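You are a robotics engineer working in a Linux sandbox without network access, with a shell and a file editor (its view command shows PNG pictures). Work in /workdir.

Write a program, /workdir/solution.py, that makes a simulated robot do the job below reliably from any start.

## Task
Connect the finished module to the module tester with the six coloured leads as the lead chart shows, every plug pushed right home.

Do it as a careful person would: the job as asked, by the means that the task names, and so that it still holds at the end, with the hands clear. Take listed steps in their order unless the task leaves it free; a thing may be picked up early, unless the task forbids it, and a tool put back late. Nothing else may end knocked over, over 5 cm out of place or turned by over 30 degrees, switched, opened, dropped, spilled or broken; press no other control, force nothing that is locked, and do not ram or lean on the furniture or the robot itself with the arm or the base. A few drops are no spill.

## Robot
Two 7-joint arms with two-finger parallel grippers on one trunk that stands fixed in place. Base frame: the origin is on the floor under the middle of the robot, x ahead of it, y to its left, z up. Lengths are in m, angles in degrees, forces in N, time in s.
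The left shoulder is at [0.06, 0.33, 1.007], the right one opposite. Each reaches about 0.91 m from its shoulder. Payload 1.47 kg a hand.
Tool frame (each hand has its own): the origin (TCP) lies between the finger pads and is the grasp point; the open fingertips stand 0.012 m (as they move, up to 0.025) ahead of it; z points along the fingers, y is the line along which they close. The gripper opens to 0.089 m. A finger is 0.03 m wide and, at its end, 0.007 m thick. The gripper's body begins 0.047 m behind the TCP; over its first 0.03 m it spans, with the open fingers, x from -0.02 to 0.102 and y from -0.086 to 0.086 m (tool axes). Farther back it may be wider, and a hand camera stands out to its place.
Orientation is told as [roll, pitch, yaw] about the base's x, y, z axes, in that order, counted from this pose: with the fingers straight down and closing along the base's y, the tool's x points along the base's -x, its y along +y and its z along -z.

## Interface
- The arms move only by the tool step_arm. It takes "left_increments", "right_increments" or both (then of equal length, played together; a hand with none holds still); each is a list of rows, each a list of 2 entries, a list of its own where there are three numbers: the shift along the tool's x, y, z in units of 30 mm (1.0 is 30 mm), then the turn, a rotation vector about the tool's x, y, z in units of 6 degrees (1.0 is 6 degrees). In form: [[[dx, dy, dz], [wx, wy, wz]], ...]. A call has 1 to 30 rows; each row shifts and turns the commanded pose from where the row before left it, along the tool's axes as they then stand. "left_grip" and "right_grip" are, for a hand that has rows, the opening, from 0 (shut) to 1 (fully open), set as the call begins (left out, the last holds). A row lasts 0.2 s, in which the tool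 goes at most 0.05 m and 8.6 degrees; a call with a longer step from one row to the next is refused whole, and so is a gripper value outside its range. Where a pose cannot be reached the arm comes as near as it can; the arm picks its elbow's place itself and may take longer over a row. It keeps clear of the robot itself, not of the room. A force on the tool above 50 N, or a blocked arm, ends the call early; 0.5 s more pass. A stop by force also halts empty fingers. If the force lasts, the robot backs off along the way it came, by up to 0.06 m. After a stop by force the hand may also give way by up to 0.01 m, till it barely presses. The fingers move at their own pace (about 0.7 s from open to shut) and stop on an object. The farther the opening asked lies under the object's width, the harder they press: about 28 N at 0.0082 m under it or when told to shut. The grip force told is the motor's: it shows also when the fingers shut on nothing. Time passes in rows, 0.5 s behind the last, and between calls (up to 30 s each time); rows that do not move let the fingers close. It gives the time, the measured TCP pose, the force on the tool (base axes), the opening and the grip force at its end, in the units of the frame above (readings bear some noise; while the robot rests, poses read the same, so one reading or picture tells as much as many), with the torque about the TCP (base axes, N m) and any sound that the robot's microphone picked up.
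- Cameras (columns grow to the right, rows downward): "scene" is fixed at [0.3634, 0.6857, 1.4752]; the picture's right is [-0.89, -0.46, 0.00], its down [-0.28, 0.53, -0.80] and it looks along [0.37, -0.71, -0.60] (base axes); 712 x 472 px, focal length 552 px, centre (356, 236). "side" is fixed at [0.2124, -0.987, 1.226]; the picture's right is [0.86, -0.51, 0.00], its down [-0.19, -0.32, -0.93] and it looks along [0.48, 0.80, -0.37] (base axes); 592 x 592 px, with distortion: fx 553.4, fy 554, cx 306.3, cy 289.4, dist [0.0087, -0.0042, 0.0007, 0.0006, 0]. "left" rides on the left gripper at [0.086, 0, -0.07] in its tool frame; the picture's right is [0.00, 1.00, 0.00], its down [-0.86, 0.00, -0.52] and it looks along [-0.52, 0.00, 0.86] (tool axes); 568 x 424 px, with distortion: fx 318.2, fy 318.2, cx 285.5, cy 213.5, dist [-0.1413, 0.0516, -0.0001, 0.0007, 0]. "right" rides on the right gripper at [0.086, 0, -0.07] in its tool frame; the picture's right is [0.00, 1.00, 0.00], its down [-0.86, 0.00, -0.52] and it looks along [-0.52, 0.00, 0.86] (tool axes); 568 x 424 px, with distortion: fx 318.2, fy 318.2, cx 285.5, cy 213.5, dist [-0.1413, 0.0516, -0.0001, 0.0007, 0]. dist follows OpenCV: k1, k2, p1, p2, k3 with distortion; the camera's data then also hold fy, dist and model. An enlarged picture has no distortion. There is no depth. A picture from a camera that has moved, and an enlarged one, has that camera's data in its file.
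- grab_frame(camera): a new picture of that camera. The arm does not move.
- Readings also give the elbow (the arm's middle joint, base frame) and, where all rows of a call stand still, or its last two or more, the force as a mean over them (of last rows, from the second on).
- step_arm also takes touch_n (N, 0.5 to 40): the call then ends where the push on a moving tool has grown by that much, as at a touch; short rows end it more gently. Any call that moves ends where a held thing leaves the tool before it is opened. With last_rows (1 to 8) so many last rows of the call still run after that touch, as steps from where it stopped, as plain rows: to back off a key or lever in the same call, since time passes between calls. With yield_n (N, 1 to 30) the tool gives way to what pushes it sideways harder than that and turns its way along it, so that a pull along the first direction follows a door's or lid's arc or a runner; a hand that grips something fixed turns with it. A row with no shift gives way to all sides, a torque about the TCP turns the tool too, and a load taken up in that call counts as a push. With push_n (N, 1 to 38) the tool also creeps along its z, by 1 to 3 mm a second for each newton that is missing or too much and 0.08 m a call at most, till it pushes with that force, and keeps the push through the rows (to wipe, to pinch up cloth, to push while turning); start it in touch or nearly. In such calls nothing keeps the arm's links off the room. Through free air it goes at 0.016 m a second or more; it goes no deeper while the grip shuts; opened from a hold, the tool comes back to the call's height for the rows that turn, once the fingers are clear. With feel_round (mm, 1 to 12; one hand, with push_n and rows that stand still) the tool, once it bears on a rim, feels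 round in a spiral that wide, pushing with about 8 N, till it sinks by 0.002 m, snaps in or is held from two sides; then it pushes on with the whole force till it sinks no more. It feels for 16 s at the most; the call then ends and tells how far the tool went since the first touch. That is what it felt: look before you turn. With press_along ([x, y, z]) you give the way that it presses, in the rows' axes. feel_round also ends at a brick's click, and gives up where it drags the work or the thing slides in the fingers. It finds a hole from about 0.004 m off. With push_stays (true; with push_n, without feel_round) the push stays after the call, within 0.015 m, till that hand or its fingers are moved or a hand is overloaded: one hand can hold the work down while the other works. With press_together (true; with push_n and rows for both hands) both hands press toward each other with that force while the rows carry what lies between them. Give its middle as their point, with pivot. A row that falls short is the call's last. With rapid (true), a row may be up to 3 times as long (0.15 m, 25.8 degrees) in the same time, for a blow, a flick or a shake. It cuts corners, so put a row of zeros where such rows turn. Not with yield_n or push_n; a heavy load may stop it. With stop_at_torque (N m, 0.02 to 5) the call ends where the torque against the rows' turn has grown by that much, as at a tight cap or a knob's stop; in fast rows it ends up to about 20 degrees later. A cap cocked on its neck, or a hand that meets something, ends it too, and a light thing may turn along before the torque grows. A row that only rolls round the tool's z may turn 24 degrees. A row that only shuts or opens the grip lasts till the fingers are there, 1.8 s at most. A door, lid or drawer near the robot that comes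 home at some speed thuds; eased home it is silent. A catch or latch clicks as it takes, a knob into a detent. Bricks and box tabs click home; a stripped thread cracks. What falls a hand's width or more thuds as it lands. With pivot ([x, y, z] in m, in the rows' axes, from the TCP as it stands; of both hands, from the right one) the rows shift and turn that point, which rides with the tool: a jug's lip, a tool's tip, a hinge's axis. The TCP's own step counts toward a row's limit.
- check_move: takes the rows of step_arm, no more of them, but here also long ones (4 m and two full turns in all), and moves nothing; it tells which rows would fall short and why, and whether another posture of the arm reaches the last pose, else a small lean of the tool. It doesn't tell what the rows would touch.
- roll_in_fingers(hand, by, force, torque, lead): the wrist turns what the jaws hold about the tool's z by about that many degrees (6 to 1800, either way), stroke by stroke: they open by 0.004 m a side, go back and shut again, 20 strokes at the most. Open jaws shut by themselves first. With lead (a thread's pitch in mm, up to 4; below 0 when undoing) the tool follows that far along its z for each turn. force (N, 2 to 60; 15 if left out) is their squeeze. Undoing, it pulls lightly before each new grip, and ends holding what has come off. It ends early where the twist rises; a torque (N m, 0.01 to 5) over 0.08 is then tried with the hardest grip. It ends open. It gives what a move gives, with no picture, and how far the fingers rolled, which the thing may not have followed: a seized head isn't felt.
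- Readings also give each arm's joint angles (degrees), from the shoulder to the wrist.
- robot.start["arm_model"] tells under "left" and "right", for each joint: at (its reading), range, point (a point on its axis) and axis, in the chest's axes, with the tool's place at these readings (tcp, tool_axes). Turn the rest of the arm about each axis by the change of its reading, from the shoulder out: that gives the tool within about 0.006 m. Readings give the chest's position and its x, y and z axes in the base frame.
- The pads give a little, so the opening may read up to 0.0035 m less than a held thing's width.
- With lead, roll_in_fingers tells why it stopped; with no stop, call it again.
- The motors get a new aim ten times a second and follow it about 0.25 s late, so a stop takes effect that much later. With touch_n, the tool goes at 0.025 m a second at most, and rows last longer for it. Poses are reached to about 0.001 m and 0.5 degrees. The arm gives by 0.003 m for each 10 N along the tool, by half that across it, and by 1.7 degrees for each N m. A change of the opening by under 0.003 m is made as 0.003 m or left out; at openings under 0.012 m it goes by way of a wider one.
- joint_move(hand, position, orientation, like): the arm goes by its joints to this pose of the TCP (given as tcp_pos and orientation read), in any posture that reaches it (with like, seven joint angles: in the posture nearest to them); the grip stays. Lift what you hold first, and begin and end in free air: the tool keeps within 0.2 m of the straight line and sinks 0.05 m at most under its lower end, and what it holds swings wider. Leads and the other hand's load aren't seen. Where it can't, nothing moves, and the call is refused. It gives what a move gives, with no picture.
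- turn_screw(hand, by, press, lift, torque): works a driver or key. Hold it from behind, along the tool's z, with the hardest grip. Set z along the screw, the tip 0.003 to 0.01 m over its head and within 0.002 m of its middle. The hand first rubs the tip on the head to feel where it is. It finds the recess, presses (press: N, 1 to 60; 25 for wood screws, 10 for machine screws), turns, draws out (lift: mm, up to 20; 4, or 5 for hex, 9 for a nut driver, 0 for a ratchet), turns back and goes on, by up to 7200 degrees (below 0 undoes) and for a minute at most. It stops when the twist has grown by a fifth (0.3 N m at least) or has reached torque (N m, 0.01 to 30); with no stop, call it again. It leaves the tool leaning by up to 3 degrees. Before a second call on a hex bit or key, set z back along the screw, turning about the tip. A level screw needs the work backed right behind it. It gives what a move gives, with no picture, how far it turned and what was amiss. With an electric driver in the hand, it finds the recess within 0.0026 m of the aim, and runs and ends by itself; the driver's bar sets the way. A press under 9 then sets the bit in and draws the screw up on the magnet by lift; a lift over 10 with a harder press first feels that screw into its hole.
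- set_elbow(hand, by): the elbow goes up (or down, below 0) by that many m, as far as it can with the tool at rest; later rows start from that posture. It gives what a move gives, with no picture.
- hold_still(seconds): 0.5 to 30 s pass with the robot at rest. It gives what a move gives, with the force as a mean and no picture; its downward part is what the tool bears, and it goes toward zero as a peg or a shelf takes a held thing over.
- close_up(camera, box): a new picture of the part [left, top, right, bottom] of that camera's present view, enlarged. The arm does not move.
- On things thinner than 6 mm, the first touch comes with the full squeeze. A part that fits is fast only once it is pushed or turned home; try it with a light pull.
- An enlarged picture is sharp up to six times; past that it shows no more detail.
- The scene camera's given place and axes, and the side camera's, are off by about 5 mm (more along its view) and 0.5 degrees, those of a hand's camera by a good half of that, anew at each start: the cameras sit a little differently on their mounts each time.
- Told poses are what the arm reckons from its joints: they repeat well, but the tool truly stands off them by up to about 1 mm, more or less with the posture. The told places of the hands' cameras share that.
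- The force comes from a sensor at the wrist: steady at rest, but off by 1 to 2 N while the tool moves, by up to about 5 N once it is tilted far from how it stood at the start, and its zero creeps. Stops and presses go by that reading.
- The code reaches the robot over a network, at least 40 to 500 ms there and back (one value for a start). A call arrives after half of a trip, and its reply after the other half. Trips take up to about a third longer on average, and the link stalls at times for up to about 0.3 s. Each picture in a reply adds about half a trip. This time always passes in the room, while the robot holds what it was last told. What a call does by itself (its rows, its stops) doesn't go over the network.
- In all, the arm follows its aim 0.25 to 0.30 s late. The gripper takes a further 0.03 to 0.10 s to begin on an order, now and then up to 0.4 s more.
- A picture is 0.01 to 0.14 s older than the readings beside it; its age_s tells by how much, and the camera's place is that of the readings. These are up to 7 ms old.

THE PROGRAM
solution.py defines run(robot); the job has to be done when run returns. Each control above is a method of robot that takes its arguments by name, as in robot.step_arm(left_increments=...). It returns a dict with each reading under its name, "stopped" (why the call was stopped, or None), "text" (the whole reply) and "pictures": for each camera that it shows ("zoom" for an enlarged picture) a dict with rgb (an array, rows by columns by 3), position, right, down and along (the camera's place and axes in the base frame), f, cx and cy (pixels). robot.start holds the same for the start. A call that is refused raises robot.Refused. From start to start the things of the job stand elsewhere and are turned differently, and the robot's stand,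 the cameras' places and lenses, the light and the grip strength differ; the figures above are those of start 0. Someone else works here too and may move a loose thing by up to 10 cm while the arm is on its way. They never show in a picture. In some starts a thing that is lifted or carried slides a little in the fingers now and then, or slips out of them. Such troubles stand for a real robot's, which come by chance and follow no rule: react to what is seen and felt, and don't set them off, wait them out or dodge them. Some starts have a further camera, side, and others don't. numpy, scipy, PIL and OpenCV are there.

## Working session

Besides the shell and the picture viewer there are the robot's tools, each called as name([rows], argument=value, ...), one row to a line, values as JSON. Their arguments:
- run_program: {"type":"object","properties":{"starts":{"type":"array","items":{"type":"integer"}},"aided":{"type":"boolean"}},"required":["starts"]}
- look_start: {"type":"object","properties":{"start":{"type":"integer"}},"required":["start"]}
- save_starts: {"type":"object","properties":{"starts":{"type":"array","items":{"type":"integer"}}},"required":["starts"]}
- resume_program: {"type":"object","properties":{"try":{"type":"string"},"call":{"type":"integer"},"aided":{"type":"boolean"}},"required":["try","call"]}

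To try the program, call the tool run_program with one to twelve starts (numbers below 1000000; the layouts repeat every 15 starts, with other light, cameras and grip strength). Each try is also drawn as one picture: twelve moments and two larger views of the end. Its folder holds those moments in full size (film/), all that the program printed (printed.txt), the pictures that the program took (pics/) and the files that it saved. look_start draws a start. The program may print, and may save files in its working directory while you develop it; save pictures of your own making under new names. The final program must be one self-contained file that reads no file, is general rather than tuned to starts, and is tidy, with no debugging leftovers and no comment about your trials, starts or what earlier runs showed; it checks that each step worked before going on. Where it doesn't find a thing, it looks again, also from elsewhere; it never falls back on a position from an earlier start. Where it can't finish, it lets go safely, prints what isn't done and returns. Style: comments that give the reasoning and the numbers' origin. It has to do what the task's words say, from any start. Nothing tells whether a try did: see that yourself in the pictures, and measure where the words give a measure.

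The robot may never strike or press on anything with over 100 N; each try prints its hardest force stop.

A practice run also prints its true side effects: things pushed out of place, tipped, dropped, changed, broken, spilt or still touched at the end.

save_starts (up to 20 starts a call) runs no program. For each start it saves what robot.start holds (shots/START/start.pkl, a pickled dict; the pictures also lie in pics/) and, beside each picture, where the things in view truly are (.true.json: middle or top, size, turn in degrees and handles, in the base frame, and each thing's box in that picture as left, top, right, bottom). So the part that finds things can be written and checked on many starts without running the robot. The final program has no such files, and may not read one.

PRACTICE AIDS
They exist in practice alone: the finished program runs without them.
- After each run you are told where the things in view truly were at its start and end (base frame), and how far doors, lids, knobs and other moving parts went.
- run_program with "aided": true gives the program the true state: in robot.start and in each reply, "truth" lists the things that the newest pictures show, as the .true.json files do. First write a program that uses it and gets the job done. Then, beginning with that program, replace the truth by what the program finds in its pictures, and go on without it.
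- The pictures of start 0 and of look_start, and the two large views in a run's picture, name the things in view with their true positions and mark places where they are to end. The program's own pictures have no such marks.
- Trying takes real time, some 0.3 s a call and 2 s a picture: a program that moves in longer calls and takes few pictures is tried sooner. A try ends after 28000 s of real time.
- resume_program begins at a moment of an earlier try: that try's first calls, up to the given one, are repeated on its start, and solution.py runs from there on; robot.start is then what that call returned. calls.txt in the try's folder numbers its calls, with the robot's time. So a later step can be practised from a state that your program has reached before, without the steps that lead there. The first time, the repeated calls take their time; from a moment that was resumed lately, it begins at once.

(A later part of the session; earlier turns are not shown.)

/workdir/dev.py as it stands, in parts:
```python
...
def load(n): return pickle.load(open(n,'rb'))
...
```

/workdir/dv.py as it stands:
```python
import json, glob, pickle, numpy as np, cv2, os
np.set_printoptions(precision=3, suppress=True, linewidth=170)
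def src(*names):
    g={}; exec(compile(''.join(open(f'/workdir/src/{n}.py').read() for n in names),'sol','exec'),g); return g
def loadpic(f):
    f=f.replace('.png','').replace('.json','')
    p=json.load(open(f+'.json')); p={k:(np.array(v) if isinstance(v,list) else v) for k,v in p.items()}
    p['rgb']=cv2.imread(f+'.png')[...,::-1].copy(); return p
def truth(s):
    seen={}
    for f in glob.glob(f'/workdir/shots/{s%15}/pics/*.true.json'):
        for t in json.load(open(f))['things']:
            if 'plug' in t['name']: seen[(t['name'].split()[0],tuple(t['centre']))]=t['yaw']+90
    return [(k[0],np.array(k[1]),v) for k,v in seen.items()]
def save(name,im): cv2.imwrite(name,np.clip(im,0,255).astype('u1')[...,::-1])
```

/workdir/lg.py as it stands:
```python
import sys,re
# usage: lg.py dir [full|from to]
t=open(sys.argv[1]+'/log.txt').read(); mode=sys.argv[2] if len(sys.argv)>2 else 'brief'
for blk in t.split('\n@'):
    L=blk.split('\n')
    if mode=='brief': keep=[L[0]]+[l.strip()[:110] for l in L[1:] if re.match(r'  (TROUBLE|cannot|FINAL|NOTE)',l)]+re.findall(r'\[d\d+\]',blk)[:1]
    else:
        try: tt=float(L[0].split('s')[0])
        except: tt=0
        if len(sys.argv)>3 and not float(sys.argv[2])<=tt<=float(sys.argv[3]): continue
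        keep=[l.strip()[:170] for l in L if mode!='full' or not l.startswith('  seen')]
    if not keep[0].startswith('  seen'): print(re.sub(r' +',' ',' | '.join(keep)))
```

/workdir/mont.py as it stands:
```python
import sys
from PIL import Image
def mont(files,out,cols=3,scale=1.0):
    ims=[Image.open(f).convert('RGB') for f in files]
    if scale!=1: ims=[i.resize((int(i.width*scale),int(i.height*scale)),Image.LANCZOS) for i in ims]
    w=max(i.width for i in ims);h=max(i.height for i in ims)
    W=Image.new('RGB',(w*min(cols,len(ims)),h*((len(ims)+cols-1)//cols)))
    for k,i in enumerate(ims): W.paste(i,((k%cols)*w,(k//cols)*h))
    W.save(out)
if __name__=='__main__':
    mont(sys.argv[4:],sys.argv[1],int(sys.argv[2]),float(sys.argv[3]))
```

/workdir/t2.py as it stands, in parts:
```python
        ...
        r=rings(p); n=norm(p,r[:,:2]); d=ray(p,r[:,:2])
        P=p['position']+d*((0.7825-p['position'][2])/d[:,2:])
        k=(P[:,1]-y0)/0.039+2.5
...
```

View /workdir/v/m.png

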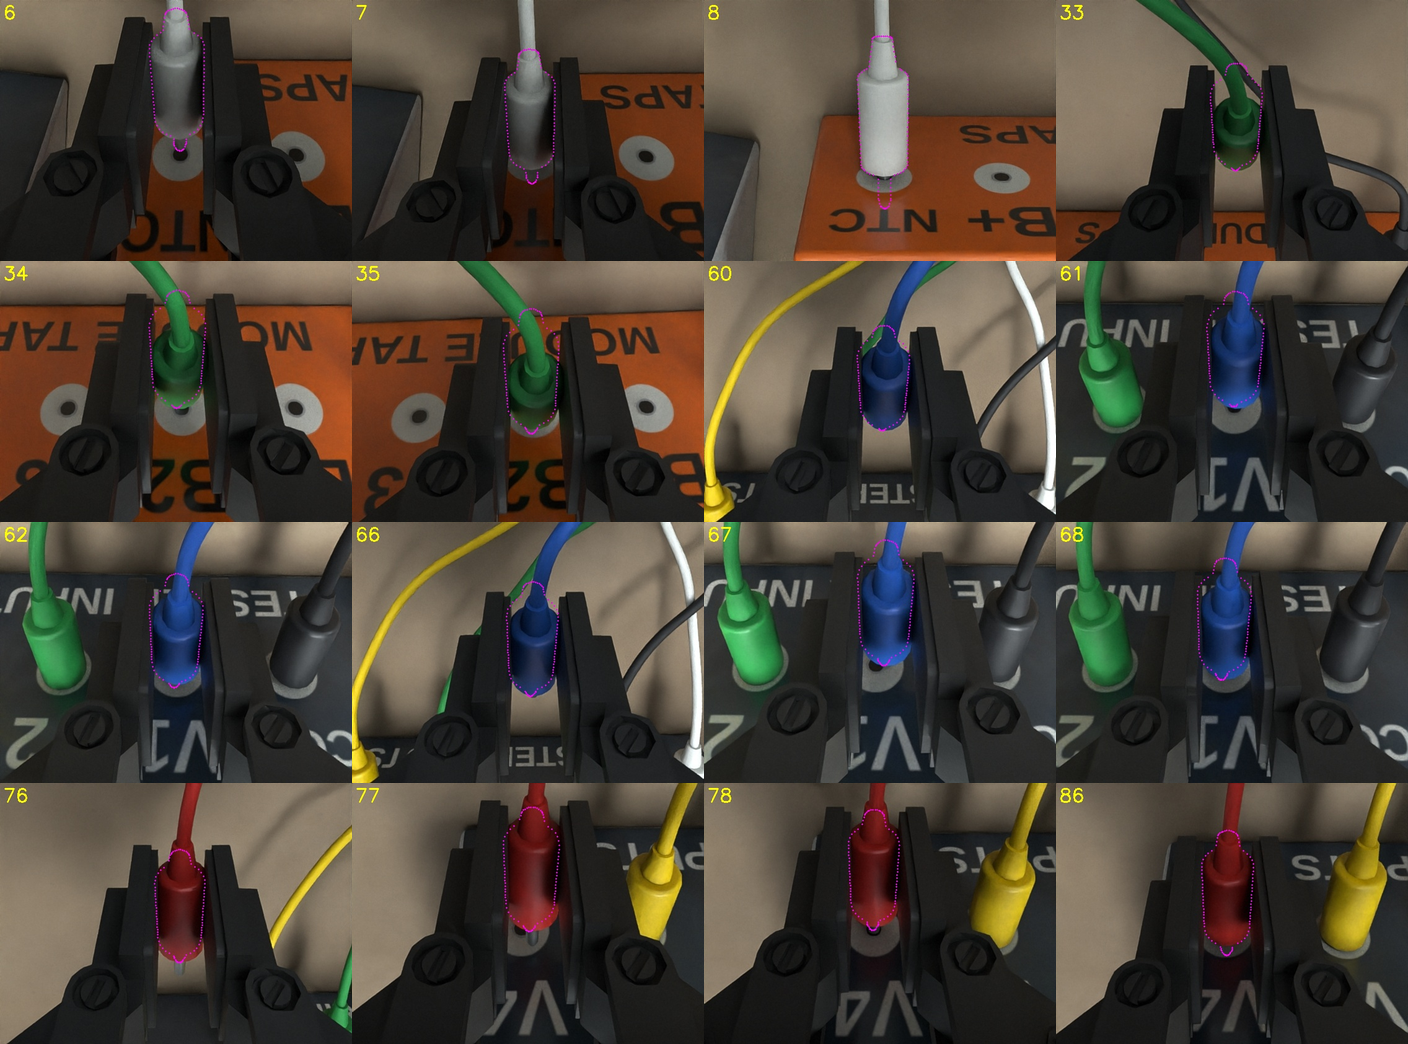

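```bash
cd /workdir; ls runs/009_start4 | grep -v "^d0"; cat runs/009_start4/printed.txt | tail -5 | cut -c1-200; ls runs/009_start4/pics | tail -3; cat shots/4/pics/*scene*.true.json | python -c "
import json,sys
for t in json.load(sys.stdin)['things']: print({k:v for k,v in t.items() if k!='box'})" | cut -c1-220
```

```text
calls.txt
film
film.png
log.txt
pics
printed.txt
solution.py
Trying again: the right arm did not get there (out of reach).
Trying again: the right arm did not get there (out of reach).
Trying again: the right arm did not get there (out of reach).
Trying again: the right arm did not get there (out of reach).
seated: 11 819.1
647_zoom.png
651_zoom.json
651_zoom.png
{'name': 'black test lead', 'centre': [0.609, 0.154, 0.743], 'corners': [[0.582, 0.054, 0.747], [0.638, 0.055, 0.747], [0.627, 0.235, 0.742], [0.587, 0.233, 0.742]], 'top_z': 0.747}
{'name': 'black test plug', 'centre': [0.639, 0.029, 0.747], 'size': [0.015, 0.015, 0.056], 'yaw': -179.0, 'tilt': 90, 'foot_top_z': [0.74, 0.755]}
{'name': 'black test plug', 'centre': [0.583, 0.028, 0.747], 'size': [0.015, 0.015, 0.056], 'yaw': -179.0, 'tilt': 90, 'foot_top_z': [0.74, 0.755]}
{'name': 'blue test lead', 'centre': [0.597, 0.326, 0.743], 'corners': [[0.543, 0.265, 0.742], [0.696, 0.355, 0.747], [0.666, 0.403, 0.747], [0.521, 0.297, 0.742]], 'top_z': 0.747}
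{'name': 'blue test plug', 'centre': [0.689, 0.416, 0.747], 'size': [0.015, 0.015, 0.056], 'yaw': -58.0, 'tilt': 90, 'foot_top_z': [0.74, 0.755]}
{'name': 'blue test plug', 'centre': [0.718, 0.369, 0.747], 'size': [0.015, 0.015, 0.056], 'yaw': -58.0, 'tilt': 90, 'foot_top_z': [0.74, 0.755]}
{'name': 'green test lead', 'centre': [0.697, -0.378, 0.743], 'corners': [[0.619, -0.406, 0.742], [0.798, -0.396, 0.747], [0.793, -0.34, 0.747], [0.614, -0.366, 0.742]], 'top_z': 0.747}
{'name': 'green test plug', 'centre': [0.819, -0.338, 0.747], 'size': [0.015, 0.015, 0.056], 'yaw': -84.0, 'tilt': 90, 'foot_top_z': [0.74, 0.755]}
{'name': 'green test plug', 'centre': [0.824, -0.393, 0.747], 'size': [0.015, 0.015, 0.056], 'yaw': -84.0, 'tilt': 90, 'foot_top_z': [0.74, 0.755]}
{'name': 'yellow test lead', 'centre': [0.68, 0.325, 0.747], 'corners': [[0.61, 0.291, 0.746], [0.778, 0.304, 0.747], [0.777, 0.359, 0.747], [0.608, 0.35, 0.746]], 'top_z': 0.758}
{'name': 'yellow test plug', 'centre': [0.803, 0.359, 0.747], 'size': [0.015, 0.015, 0.056], 'yaw': -89.0, 'tilt': 90, 'foot_top_z': [0.74, 0.755]}
{'name': 'yellow test plug', 'centre': [0.804, 0.304, 0.747], 'size': [0.015, 0.015, 0.056], 'yaw': -89.0, 'tilt': 90, 'foot_top_z': [0.739, 0.756]}
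{'name': 'red test lead', 'centre': [0.723, -0.455, 0.743], 'corners': [[0.817, -0.498, 0.747], [0.825, -0.442, 0.747], [0.65, -0.421, 0.742], [0.644, -0.466, 0.742]], 'top_z': 0.747}
{'name': 'red test plug', 'centre': [0.851, -0.446, 0.747], 'size': [0.015, 0.015, 0.056], 'yaw': -99.0, 'tilt': 90, 'foot_top_z': [0.74, 0.755]}
{'name': 'red test plug', 'centre': [0.842, -0.501, 0.747], 'size': [0.015, 0.015, 0.056], 'yaw': -99.0, 'tilt': 90, 'foot_top_z': [0.74, 0.755]}
{'name': 'white test lead', 'centre': [0.604, -0.248, 0.743], 'corners': [[0.595, -0.331, 0.742], [0.635, -0.324, 0.742], [0.617, -0.145, 0.747], [0.562, -0.154, 0.747]], 'top_z': 0.747}
```

View /workdir/runs/009_start4/film.png

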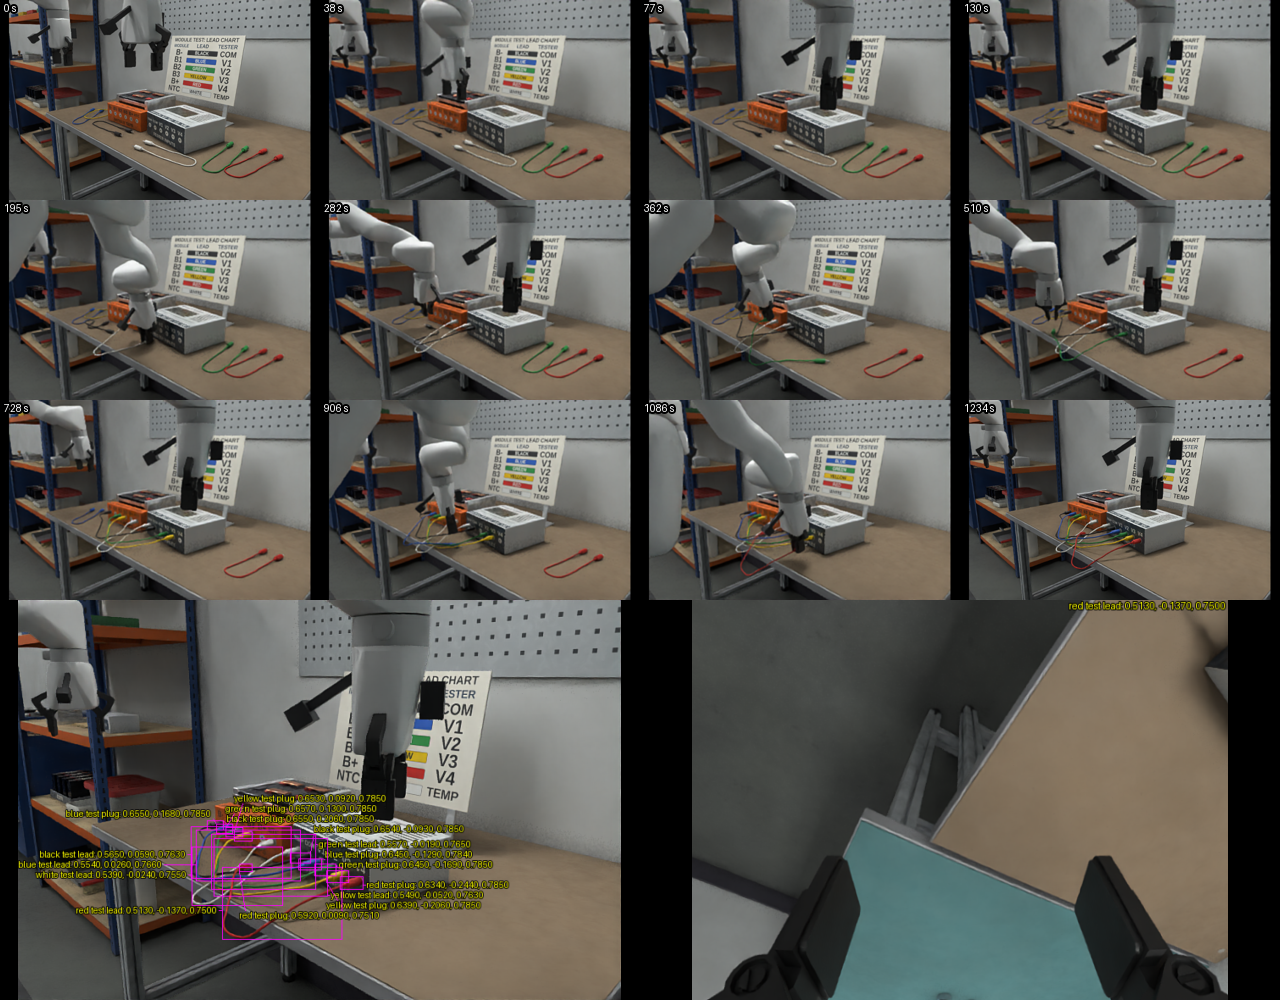

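```bash
cd /workdir; cat > t9.py <<'E'
from dv import *
g=src('a_base','b_boxes','c_plugs','d_plan')
L=pickle.load(open('layouts.pkl','rb')); print(type(L), L[4] if not isinstance(L,dict) else L[4])
import sys
for f in sorted(glob.glob('runs/009_start4/d*seat*.pkl')):
    vd,pd,_=pickle.load(open(f,'rb'))
    v=g['View'].__new__(g['View']); v.__dict__.update(vd); v.rgb=v.rgb.astype('f4')
    p=g['Plug'](pd['colour'],pd['centre'],pd['yaw'])
    sock=p.centre+0.015*p.along
    rings=g['find_rings'](v,sock,p.axes[:,1],0.07,0.03,0.0003,least=0.7)
    q,c=g['slide_plug'](v,p,np.arange(-0.018,0.003,0.00025)); q,qq=g['fit_plug'](v,q,(0.001,0.001,0.0003,1.5,1.5))
    print(f[-20:],sock,((rings-sock)@p.axes*1000).round(1).tolist(),(q.centre-p.centre)@p.axes*1000)
E
python t9.py | cut -c1-400
```

```text
<class 'dict'> ({'module': (array([0.668, 0.112, 0.784]), np.float64(1.3889672469427818)), 'tester': (array([ 0.663, -0.149,  0.784]), np.float64(-9.349002373956267))}, {'black': [(array([0.582, 0.032, 0.748]), np.float64(-87.72828806167149)), (array([0.638, 0.029, 0.748]), np.float64(-87.21306352363608))], 'blue': [(array([0.683, 0.414, 0.747]), np.float64(31.830880588364185)), (array([0.714, 0.3
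/d008_seat_white.pkl [0.67  0.016 0.785] [[-0.0, 38.3, 0.3]] [-4.527  0.123  0.126]
/d013_seat_white.pkl [ 0.678 -0.056  0.785] [[0.0, -37.8, 0.6]] [2.34  0.257 0.059]
/d018_seat_black.pkl [ 0.672 -0.093  0.785] [[-0.0, -37.8, 0.5]] [-2.764  0.229  0.054]
/d023_seat_black.pkl [0.665 0.206 0.785] [[0.0, -37.7, 1.8]] [ 1.29  -0.017  0.049]
/d029_seat_green.pkl [ 0.66  -0.168  0.785] [[0.0, -37.7, 0.0], [0.0, 38.1, 0.1]] [0.223 0.349 0.028]
/d040_seat_green.pkl [0.667 0.13  0.785] [[-0.0, -37.9, 0.4], [0.0, 38.0, 0.4]] [0.562 0.089 0.043]
d047_seat_yellow.pkl [ 0.654 -0.206  0.785] [[0.0, -37.9, 0.1]] [-0.955  0.336  0.052]
d052_seat_yellow.pkl [0.668 0.092 0.785] [[0.0, -37.9, 0.7], [-0.0, 0.0, 1.2]] [-3.848 -0.263  0.014]
4/d058_seat_blue.pkl [0.666 0.168 0.785] [] [0.893 0.182 0.065]
4/d073_seat_blue.pkl [ 0.666 -0.131  0.785] [[0.0, -2.0, -3.6]] [-12.117  -0.809  -0.018]
t4/d091_seat_red.pkl [ 0.647 -0.243  0.785] [] [ 0.32  -0.877  0.006]
```

```bash
cd /workdir; ls runs/009_start4/film; python - <<'E'
import cv2,glob,numpy as np
fs=sorted(glob.glob('runs/009_start4/film/*.png'))
I=[cv2.imread(f).astype('f4') for f in fs]
print(I[0].shape)
H,W=I[0].shape[:2]
out=[]
for k in (7,8,9,11):
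    d=np.clip(128+2*(I[k]-I[0]),0,255)[int(H*.42):int(H*.85),int(W*.28):int(W*.75)]
    out.append(cv2.resize(d,None,fx=2,fy=2))
cv2.imwrite('v/m.png',np.vstack([np.hstack(out[:2]),np.hstack(out[2:])]).astype('u1'))
E
```

```text
00_0s.png
01_38s.png
02_77s.png
03_130s.png
04_195s.png
05_282s.png
06_362s.png
07_510s.png
08_728s.png
09_906s.png
10_1086s.png
11_1234s.png
(400, 640, 3)
```

View /workdir/v/m.png

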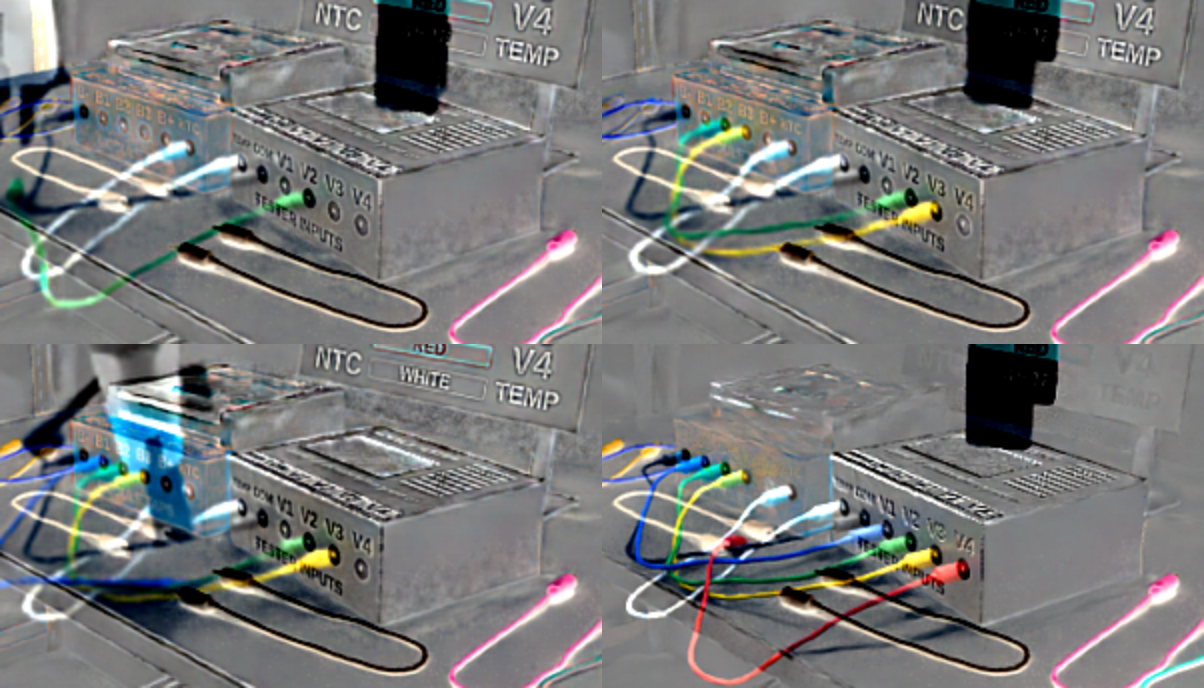

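```bash
cd /workdir; awk '$2>255 && $2<275' runs/009_start4/calls.txt; python lg.py runs/009_start4 220 230 | cut -c1-600
```

```text
131 256.0 s step_arm
132 256.1 s close_up
133 259.4 s step_arm
134 259.5 s close_up
135 260.6 s step_arm
136 262.0 s step_arm
137 263.3 s step_arm
138 263.4 s close_up
139 267.3 s step_arm
140 268.3 s joint_move
141 273.7 s step_arm
142 273.8 s grab_frame
143 274.3 s check_move
226s black [0.576 0.075] -84 -> tester right fwd 10 0 | hover [0.955 0.757] moved [ 1.268 0.988 -0.104] 1 rise 0.3 fill 1.0 | [d14] | touch 0.6 True | width 0.0148 | in hand [-0.494 0.891 -0.391] rise 0.4 yaw -0.5 clear 0.39 q 0.92 0.0148 | [d15] | [d16] | pushed: short [ 2.647 -0.466 -0.486] went [0.0075, -0.001, 0.0008] heard None | [d17] | seat black gap 2.76 clear 0.42 q 0.77 | [d18] | seen black [0.605 0.131 0.747] 92 1.11 0.96
```

```bash
cd /workdir; cp solution.py v/sol009.py; cat > solution.py <<'E'
import numpy as np, re
from scipy.spatial.transform import Rotation
np.set_printoptions(precision=1, suppress=True, linewidth=200)
def run(robot):
    r=robot.start; n='right'
    R=Rotation.from_euler('xyz',r[n+'_orientation'],degrees=True).as_matrix()@np.diag([-1,1,-1.])
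    al=np.array([np.cos(np.radians(-9.3)),np.sin(np.radians(-9.3)),0]); A=np.column_stack([al,[-al[1],al[0],0],[0,0,1]])
    p0=np.array(r[n+'_tcp_pos']); z=[[0,0,0],[0,0,0]]
    tot=0
    for k in range(34):
        d=1.0 if k<6 else 0.75
        tot+=d
        r=robot.step_arm(right_increments=[[(al@R*d/30).tolist(),[0,0,0]],z,z])
        h=re.search(r'heard: (.*)',r['text'])
        F=np.array(r[n+'_ft_force'])@A
        print(tot,(np.array(r[n+'_tcp_pos'])-p0)@A*1000,F,np.array(r[n+'_ft_torque'])@A*10,r['stopped'],h and h.group(1))
        if k in(14,20,26): robot.close_up(camera=n,box=[170,130,400,360])
        if abs(F[0])>42: break
    robot.close_up(camera=n,box=[170,130,400,360])
E
```

```text
(no output)
```

resume_program(try="009_start4", call=132)

```text
start 4: the program ran to its end; ended at 299 s after 38 calls; force stops 0; side effects: eol black b is still touched; picture: runs/010_start4/film.png
truly, at the start (base frame, m): black test lead middle [0.609, 0.154, 0.743]; black test plug middle [0.639, 0.029, 0.747], turned -179.0 degrees; black test plug middle [0.583, 0.028, 0.747], turned -179.0 degrees; blue test lead middle [0.597, 0.326, 0.743]; blue test plug middle [0.689, 0.416, 0.747], turned -58.0 degrees; blue test plug middle [0.718, 0.369, 0.747], turned -58.0 degrees; green test lead middle [0.697, -0.378, 0.743]; green test plug middle [0.819, -0.338, 0.747], turned -84.0 degrees; green test plug middle [0.824, -0.393, 0.747], turned -84.0 degrees; yellow test lead middle [0.68, 0.325, 0.747]; yellow test plug middle [0.803, 0.359, 0.747], turned -89.0 degrees; yellow test plug middle [0.804, 0.304, 0.747], turned -89.0 degrees; red test lead middle [0.723, -0.455, 0.743]; red test plug middle [0.851, -0.446, 0.747],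 turned -99.0 degrees; red test plug middle [0.842, -0.501, 0.747], turned -99.0 degrees; white test lead middle [0.604, -0.248, 0.743]
truly, at the end (base frame, m): black test lead middle [0.552, 0.003, 0.753]; black test plug middle [0.607, 0.134, 0.748], turned 2.0 degrees; black test plug middle [0.661, -0.092, 0.785], turned -99.0 degrees; blue test lead middle [0.596, 0.327, 0.743]; blue test plug middle [0.689, 0.416, 0.747], turned -58.0 degrees; blue test plug middle [0.718, 0.369, 0.748], turned -58.0 degrees; green test lead middle [0.697, -0.378, 0.743]; green test plug middle [0.819, -0.338, 0.747], turned -84.0 degrees; green test plug middle [0.824, -0.393, 0.747], turned -84.0 degrees; yellow test lead middle [0.68, 0.325, 0.748]; yellow test plug middle [0.803, 0.359, 0.748], turned -89.0 degrees; yellow test plug middle [0.804, 0.303, 0.748], turned -89.0 degrees; red test lead middle [0.723, -0.455, 0.743]; red test plug middle [0.851, -0.446, 0.747], turned -99.0 degrees; red test plug middle [0.842, -0.501, 0.747], turned -99.0 degrees; white test lead middle [0.54, -0.015, 0.757]
1.0 [ 1.5  0.3 -0.2] [-0.6 -0.2  0.3] [ 0.3 -0.8  0.1] None None
2.0 [2.9 0.7 0.1] [-0.3 -0.   0.3] [ 0.1 -0.3  0.1] None None
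3.0 [3.5 0.1 0.1] [-0.2 -0.2  0.3] [ 0.3 -0.1  0. ] None None
4.0 [ 4.9  0.7 -0.3] [-0.2  0.3 -0.3] [ 0.7 -0.3  0.4] None None
5.0 [ 4.9  0.7 -0.3] [-0.6  0.3 -0.5] [ 0.7 -0.2  0.4] None None
6.0 [ 5.8  0.9 -0.5] [-2.3  1.   0.3] [ 0.7 -0.3  0.7] None None
6.75 [ 6.1  0.8 -0.5] [-2.6  1.1  0.5] [ 0.9 -0.3  0.7] None None
7.5 [ 7.   1.  -0.3] [-4.1  0.2  0.7] [ 0.8 -0.1  0.4] None None
8.25 [ 7.   1.  -0.3] [-4.   0.4  0.7] [0.7 0.  0.4] None None
9.0 [ 7.5  0.9 -0.2] [-5.   0.2  1. ] [0.2 0.3 0.1] None None
9.75 [ 7.7  1.  -0.2] [-5.9 -0.   1. ] [0.3 0.4 0.1] None None
10.5 [ 8.   0.9 -0.1] [-6.3  0.6  0.2] [0.4 0.7 0.4] None None
11.25 [10.6  0.6 -0.3] [-1.7  1.8 -1.7] [0.9 0.8 0.8] None None
12.0 [10.6  0.6 -0.3] [-2.1  1.7 -1.5] [0.9 0.5 0.8] None None
12.75 [11.4  0.8 -0.3] [-3.4  1.1 -0.8] [0.7 0.6 0.5] None None
13.5 [11.6  0.7 -0.3] [-4.3  0.8 -0.5] [0.5 0.7 0.4] None None
14.25 [11.6  0.7 -0.3] [-4.3  0.8 -0.4] [0.6 0.8 0.4] None None
15.0 [12.   0.6 -0.2] [-5.3  1.1 -0.1] [0.5 1.  0.5] None None
15.75 [12.3  1.1 -0.2] [-6.9 -0.5  1. ] [0.5 1.1 0. ] None None
16.5 [12.7  1.1 -0.2] [-8.5 -0.6  1.4] [ 0.5  1.1 -0.1] None None
17.25 [12.7  1.1 -0.2] [-8.6 -0.7  1.5] [ 0.6  1.  -0.1] None None
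18.0 [12.8  1.1 -0.2] [-9.1 -0.9  1.7] [ 0.6  1.2 -0.1] None None
18.75 [13.6  1.1  0. ] [-11.6  -2.2   2.7] [ 0.4  1.1 -0.5] None None
19.5 [13.8  1.1  0. ] [-12.7  -2.5   3.1] [ 0.2  1.1 -0.7] None None
20.25 [14.   1.1  0. ] [-14.   -2.4   3.4] [ 0.3  0.9 -0.6] None None
21.0 [14.1  1.1  0. ] [-13.9  -2.5   3.3] [ 0.3  1.  -0.6] None None
21.75 [14.3  1.   0. ] [-15.1  -3.7   4.2] [ 0.2  1.2 -1. ] None None
22.5 [18.3  0.9 -0.5] [-9.4 -1.   1.5] [0.7 0.6 0. ] None snap
23.25 [18.5  0.8 -0.5] [-9.4 -1.   1.7] [0.6 0.7 0. ] None None
24.0 [18.6  0.9 -0.5] [-12.8  -2.4   3. ] [ 0.3  0.6 -0.5] None None
24.75 [18.6  0.9 -0.5] [-12.8  -2.4   3.1] [ 0.3  0.7 -0.5] None None
25.5 [18.6  0.9 -0.5] [-14.3  -2.3   3.4] [ 0.3  0.5 -0.6] None None
26.25 [18.6  1.  -0.5] [-16.1  -3.8   4. ] [ 0.   0.6 -0.8] None None
27.0 [18.6  0.9 -0.5] [-17.4  -3.8   4.5] [ 0.2  0.6 -0.9] None None
```

```bash
cd /workdir; cat > solution.py <<'E'
import numpy as np, re
from scipy.spatial.transform import Rotation
np.set_printoptions(precision=1, suppress=True, linewidth=200)
def run(robot):
    r=robot.start; n='right'
    R=Rotation.from_euler('xyz',r[n+'_orientation'],degrees=True).as_matrix()@np.diag([-1,1,-1.])
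    al=np.array([np.cos(np.radians(-9.3)),np.sin(np.radians(-9.3)),0]); A=np.column_stack([al,[-al[1],al[0],0],[0,0,1]])
    p0=np.array(r[n+'_tcp_pos']); z=[[0,0,0],[0,0,0]]
    def show(t,r):
        h=re.search(r'heard: (.*)',r['text']); F=np.array(r[n+'_ft_force'])@A
        print(t,r['clock'],(np.array(r[n+'_tcp_pos'])-p0)@A*1000,F,np.array(r[n+'_ft_torque'])@A*10,r['stopped'],h and h.group(1),r[n+'_grasp_force']); return F
    r=robot.step_arm(right_increments=[z]*3,push_n=21,feel_round=4,press_along=(al@R).tolist()); show('feel',r)
    r=robot.step_arm(right_increments=[z]*10,push_n=21,press_along=(al@R).tolist()); show('push21',r)
    r=robot.step_arm(right_increments=[z]*3); show('rest',r)
    robot.close_up(camera=n,box=[170,130,400,360])
    for k in range(14):
        r=robot.step_arm(right_increments=[[(al@R*2/30).tolist(),[0,0,0]],z,z]); F=show(2*k+2,r)
        if abs(F[0])>42: break
    robot.close_up(camera=n,box=[170,130,400,360])
    for k in range(16):
        r=robot.step_arm(right_increments=[[(-al@R*3/30).tolist(),[0,0,0]],z,z]); F=show(-3*k-3,r)
    robot.close_up(camera=n,box=[170,130,400,360])
E
```

```text
(no output)
```

resume_program(try="009_start4", call=132)

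```text
start 4: the program ran to its end; ended at 300 s after 36 calls; force stops 1, the hardest at 50 N; side effects: eol black b is still touched; picture: runs/011_start4/film.png
truly, at the start (base frame, m): black test lead middle [0.609, 0.154, 0.743]; black test plug middle [0.639, 0.029, 0.747], turned -179.0 degrees; black test plug middle [0.583, 0.028, 0.747], turned -179.0 degrees; blue test lead middle [0.597, 0.326, 0.743]; blue test plug middle [0.689, 0.416, 0.747], turned -58.0 degrees; blue test plug middle [0.718, 0.369, 0.747], turned -58.0 degrees; green test lead middle [0.697, -0.378, 0.743]; green test plug middle [0.819, -0.338, 0.747], turned -84.0 degrees; green test plug middle [0.824, -0.393, 0.747], turned -84.0 degrees; yellow test lead middle [0.68, 0.325, 0.747]; yellow test plug middle [0.803, 0.359, 0.747], turned -89.0 degrees; yellow test plug middle [0.804, 0.304, 0.747], turned -89.0 degrees; red test lead middle [0.723, -0.455, 0.743]; red test plug middle [0.851, -0.446, 0.747], turned -99.0 degrees; red test plug middle [0.842, -0.501, 0.747], turned -99.0 degrees; white test lead middle [0.604, -0.248, 0.743]
truly, at the end (base frame, m): black test lead middle [0.538, 0.012, 0.751]; black test plug middle [0.606, 0.134, 0.748], turned 4.0 degrees; black test plug middle [0.628, -0.085, 0.786], turned -100.0 degrees; blue test lead middle [0.596, 0.327, 0.743]; blue test plug middle [0.689, 0.416, 0.747], turned -58.0 degrees; blue test plug middle [0.718, 0.369, 0.748], turned -58.0 degrees; green test lead middle [0.697, -0.378, 0.743]; green test plug middle [0.819, -0.338, 0.747], turned -84.0 degrees; green test plug middle [0.824, -0.393, 0.747], turned -84.0 degrees; yellow test lead middle [0.68, 0.325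, 0.748]; yellow test plug middle [0.803, 0.359, 0.748], turned -89.0 degrees; yellow test plug middle [0.804, 0.303, 0.748], turned -89.0 degrees; red test lead middle [0.723, -0.455, 0.743]; red test plug middle [0.851, -0.446, 0.747], turned -99.0 degrees; red test plug middle [0.842, -0.501, 0.747], turned -99.0 degrees; white test lead middle [0.541, -0.015, 0.757]
.4] [-21.2  -7.1   7.2] [-0.7  0.8 -1.7] None None 26.0
2 264.7 [19.6  2.   0.1] [-23.4  -8.2   7.8] [-0.9  1.4 -2. ] None None 26.3
4 265.9 [19.9  2.1 -0.2] [-25.6  -9.5   9.6] [-0.9  2.8 -2.4] None None 26.0
6 267.2 [21.   2.2 -0.8] [-29.1 -10.   10.5] [-1.4  3.8 -2.9] None None 26.4
8 268.4 [21.6  2.  -0.9] [-30.4  -9.7   9.9] [-1.3  4.3 -2.9] None None 26.0
10 269.6 [23.4  1.6 -1.7] [-30.5 -10.1   9.7] [-1.2  4.5 -2.8] None None 25.8
12 270.9 [23.9  1.7 -1.8] [-33.3 -10.9  10.2] [-1.3  4.9 -2.9] None None 25.6
14 272.1 [25.5  1.9 -2.5] [-33.7 -11.4   9.9] [-1.3  5.1 -2.9] None None 26.4
16 273.0 [26.9  2.9 -2.4] [-4.2 -1.3  3. ] [ 0.5  0.4 -0.3] stopped in row 2 (right hand): the force on the tool passed its limit at 50 N (the readings are from after the stop); the commanded pose is now the measured one None 25.6
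18 274.3 [27.   3.1 -2.4] [-8.1 -3.6  4.5] [-0.2  0.4 -0.9] None None 25.6
20 275.5 [27.1  3.1 -2.3] [-12.7  -5.    6.5] [-0.3  0.8 -1.3] None None 26.1
22 276.7 [27.2  3.1 -2.2] [-16.   -6.6   7.8] [-0.8  1.2 -1.7] None None 26.2
24 277.9 [27.2  3.2 -2.2] [-21.6  -8.5  10.7] [-1.2  1.6 -2.1] None None 26.0
26 279.2 [27.3  3.3 -2.1] [-25.9  -9.7  12.3] [-1.2  2.1 -2.6] None None 26.1
28 280.4 [27.6  3.3 -2.2] [-28.9 -10.9  13.6] [-1.8  2.1 -3. ] None None 25.5
-3 281.8 [27.5  3.3 -2.2] [-22.5  -8.   10.9] [-1.5  2.5 -2.5] None None 25.6
-6 283.0 [27.4  3.3 -2.3] [-18.1  -7.    9.4] [-1.3  2.3 -2.1] None None 25.9
-9 284.2 [27.3  3.2 -2.4] [-9.5 -3.4  5. ] [-0.4  1.3 -1.3] None None 26.3
-12 285.5 [27.3  3.  -2.5] [-4.8 -1.9  3.2] [ 0.1  1.1 -0.9] None None 26.1
-15 286.7 [26.9  3.  -2.7] [2.9 0.4 0.3] [ 0.8 -0.1  0.1] None None 26.0
-18 287.9 [26.1  2.9 -2.7] [ 8.8  2.8 -2.8] [ 1.  -0.4  1. ] None None 25.8
-21 289.1 [23.2  2.5 -2.6] [ 9.2  3.5 -3.3] [ 1.3 -0.4  1.3] None None 26.2
-24 290.4 [17.   2.9 -2.9] [ 2.9  0.9 -0.7] [ 0.8 -0.5  0.5] None None 25.8
-27 291.6 [12.9  2.6 -2.3] [-0.  -0.4  0.5] [ 0.6 -0.2  0.1] None pop 25.7
-30 292.8 [ 9.7  3.8 -2.4] [ 0.1 -0.4  0.3] [0.8 0.1 0.1] None None 26.2
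-33 294.1 [ 6.4  3.2 -1.4] [ 0.1 -0.4  0.3] [0.6 0.1 0.1] None None 26.0
-36 295.3 [ 3.6  3.1 -1.7] [ 0.  -0.3  0.5] [ 0.5 -0.   0.1] None None 26.3
-39 296.5 [ 0.8  3.3 -0.7] [-0.1 -0.6  0.2] [ 1.  -0.2  0.1] None None 25.6
-42 297.7 [-2.5  3.3 -1.5] [-0.2 -0.4  0.4] [ 0.9 -0.3  0.2] None None 25.7
-45 299.0 [-5.2  3.5 -1.6] [ 0.1 -0.6  0.3] [1.  0.2 0.1] None None 25.8
-48 300.2 [-8.3  3.2 -0.8] [-0.  -0.4  0.2] [ 0.6 -0.1  0.1] None None 25.8
```

```bash
cd /workdir; head -3 runs/011_start4/printed.txt | cut -c1-400; python mont.py v/m.png 3 0.8 $(ls runs/011_start4/pics/*zoom.png | tail -3)
```

```text
feel 259.5 [16.8  1.5  0.7] [-1.1 -0.2 -0.4] [ 1.  -0.7  0.2] stopped in row 3 (right hand): it sank and bears again, or is held from two sides; the commanded pose is now the measured one None 26.2
push21 262.1 [19.2  1.9  0.5] [-21.3  -7.2   7.3] [-0.7  0.9 -1.7] None snap 26.0
rest 263.3 [19.3  2.   0.4] [-21.2  -7.1   7.2] [-0.7  0.8 -1.7] None None 26.0
```

View /workdir/v/m.png

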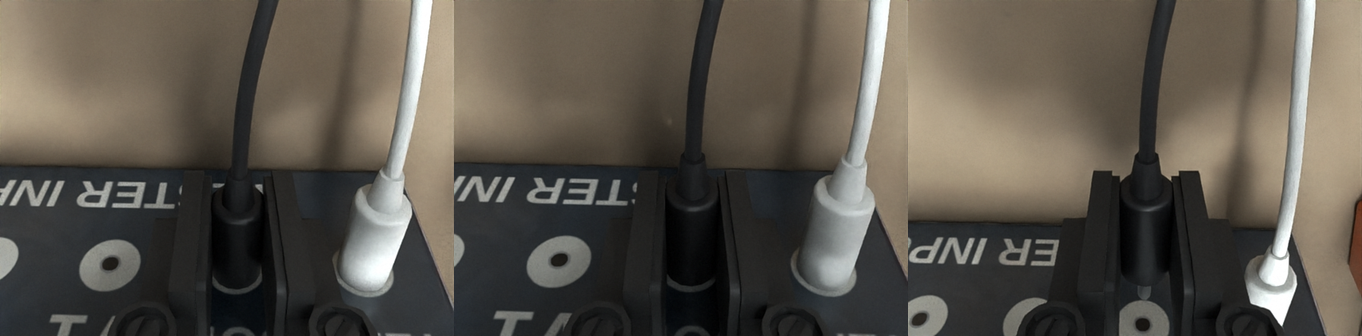

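```bash
cd /workdir; cat > t9.py <<'E'
from dv import *
g=src('a_base','b_boxes','c_plugs','d_plan')
def rings(f):
    v=g['View'](loadpic(f),np.zeros(6))
    m=np.array([0.663,-0.149,0.785]); left=g['heading'](80.7)
    R=g['find_rings'](v,m,left,0.13,0.03,0.0003,reach=0.007,least=0.8)
    d=R-v.at
    return (v.at+d*((0.785-v.at[2])/d[:,2:]))[:,:2]*1000
for f in sorted(glob.glob('runs/011_start4/pics/*zoom.png'))[-3:]: print(f[-12:],rings(f).round(1).tolist())
for f in sorted(glob.glob('runs/009_start4/pics/*zoom.png')):
    p=json.load(open(f.replace('png','json')))
    if p['position'][1]<-0.04 and p['position'][2]<0.96:
        r=rings(f)
        if len(r): 
            k=np.round((r-[663,-149])@g['heading'](80.7)[:2]/38-0.5)+0.5
            print(f[-12:-9],(r-[663,-149]-38*k[:,None]*g['heading'](80.7)[:2]).round(1).tolist()[:2],end='; ')
E
python t9.py | cut -c1-3000
```

```text
166_zoom.png [[666.3, -129.1]]
182_zoom.png [[667.9, -127.9]]
201_zoom.png []
122 [[0.2, 1.5]]; 162 [[0.5, 1.1]]; 166 [[1.1, 1.1]]; 238 [[0.0, 1.6], [0.3, 1.5]]; 242 [[0.8, 1.3], [1.0, 1.3]]; 360 [[0.3, 0.7]]; 362 [[0.3, 1.3]]; 366 [[0.7, 1.2]]; 
```

```bash
cd /workdir; python lg.py runs/009_start2 | sed 's/\( | TROUBLE no plug[^|]*\)\{2,\}/ NOPLUG/' | cut -c1-200; python lg.py runs/009_start2 full | grep -o "touch [^|]*| width [0-9.]*" | awk '$6>0.016||$6<0.0125' | sort | uniq -c; python mont.py v/m.png 4 0.75 runs/009_start2/d0{09,10,26,37,66,68,71,73}*.jpg
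```

```text
89s black [0.586 0.026] -96 -> [0.594 0.188] left back -20 0 | [d1]
149s white [ 0.563 -0.222] 125 -> [ 0.6 -0.002] right back -20 0 | [d2]
192s white [ 0.612 -0.009] 43 -> module right fwd 10 0 | [d3]
226s white [ 0.682 -0.076] 55 -> [ 0.652 -0.069] right back -50 16 | [d8]
271s white [ 0.659 -0.063] 5 -> tester right fwd 16 7 | TROUBLE the white plug sits badly in the fingers | [d9]
302s white [ 0.6 -0.057] 20 -> tester right fwd 10 0 | cannot left False 16 0 -45 | [d11]
352s black [0.531 0.072] -45 -> tester right fwd 10 0 | [d16]
411s black [0.583 0.171] 66 -> module left fwd 10 0 | [d21]
458s green [ 0.651 -0.285] -36 -> [0.599 0.036] right fwd 10 0 | TROUBLE the green plug was not gripped cleanly | [d26]
470s green [ 0.651 -0.285] -38 -> [0.599 0.036] right fwd 10 0 | TROUBLE the green plug was not gripped cleanly | [d27]
480s green [ 0.651 -0.285] -39 -> [0.599 0.036] right fwd 10 0 | TROUBLE the green plug was not gripped cleanly | [d28]
489s green [ 0.651 -0.285] -40 -> [0.599 0.036] right fwd 10 0 | TROUBLE the green plug was not gripped cleanly | [d29]
498s green [ 0.651 -0.286] -40 -> [0.599 0.036] right fwd 10 0 | TROUBLE the green plug was not gripped cleanly | [d30]
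507s green [ 0.652 -0.286] -40 -> [0.599 0.036] right fwd 10 0 | TROUBLE the green plug was not gripped cleanly | [d31]
516s green [ 0.651 -0.286] -39 -> [0.599 0.036] right fwd 10 0 | TROUBLE the green plug was not gripped cleanly | [d32]
525s green [ 0.652 -0.286] -39 -> [0.599 0.036] right fwd 10 0 | TROUBLE the green plug was not gripped cleanly | [d33]
534s green [ 0.651 -0.288] -39 -> [0.599 0.036] right fwd 10 0 | TROUBLE the green plug was not gripped cleanly | [d34]
544s green [ 0.651 -0.288] -39 -> [0.599 0.036] right fwd 10 0 | TROUBLE the green plug was not gripped cleanly | [d35]
553s green [ 0.65 -0.29] -39 -> [0.599 0.036] right fwd 10 0 | TROUBLE the green plug was not gripped cleanly | [d36]
562s green [ 0.65 -0.29] -40 -> [0.599 0.036] right fwd 10 0 | TROUBLE the right arm cannot be parked: it found no way there; nothing moved | [d37]
616s green [0.603 0.039] 19 -> module left fwd 10 0 | [d38]
660s green [ 0.58 -0.158] -43 -> tester right fwd 10 0 | [d43]
702s yellow [0.775 0.265] -11 -> [0.599 0.036] left fwd 10 -12 | [d48]
751s yellow [0.643 0.273] 35 -> module left fwd 4 -7 NOPLUG| [d49]
827s blue [0.859 0.308] -28 -> [ 0.648 -0.145] left back -30 0 | [d54]
900s blue [ 0.645 -0.15 ] -26 -> tester right fwd 10 0 | [d55]
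947s blue [0.557 0.174] 63 -> module left fwd 10 0 | [d60]
990s red [ 0.695 -0.415] -30 -> [0.599 0.036] right fwd 10 0 | [d65]
1044s red [0.601 0.031] 5 -> module left fwd 10 -7 | TROUBLE the red plug was not gripped cleanly | [d66]
1056s red [0.602 0.029] 9 -> [0.593 0.226] left back -50 7 | TROUBLE the red plug needs another grip | [d67]
1066s red [0.602 0.026] 11 -> [0.579 0.035] left back -30 12 | TROUBLE the red plug was not gripped cleanly | [d68]
1077s red [0.601 0.026] 11 -> [0.593 0.226] left back -30 12 | TROUBLE the red plug needs another grip | [d69]
1099s red [ 0.505 -0.234] -71 -> tester right fwd 10 0 | TROUBLE the red plug did not go into the tester | [d70]
1158s red [ 0.553 -0.275] -33 -> tester right fwd 10 0 | [d74]
1199s red [0.584 0.023] 43 -> module left fwd 10 0 | [d79]
```

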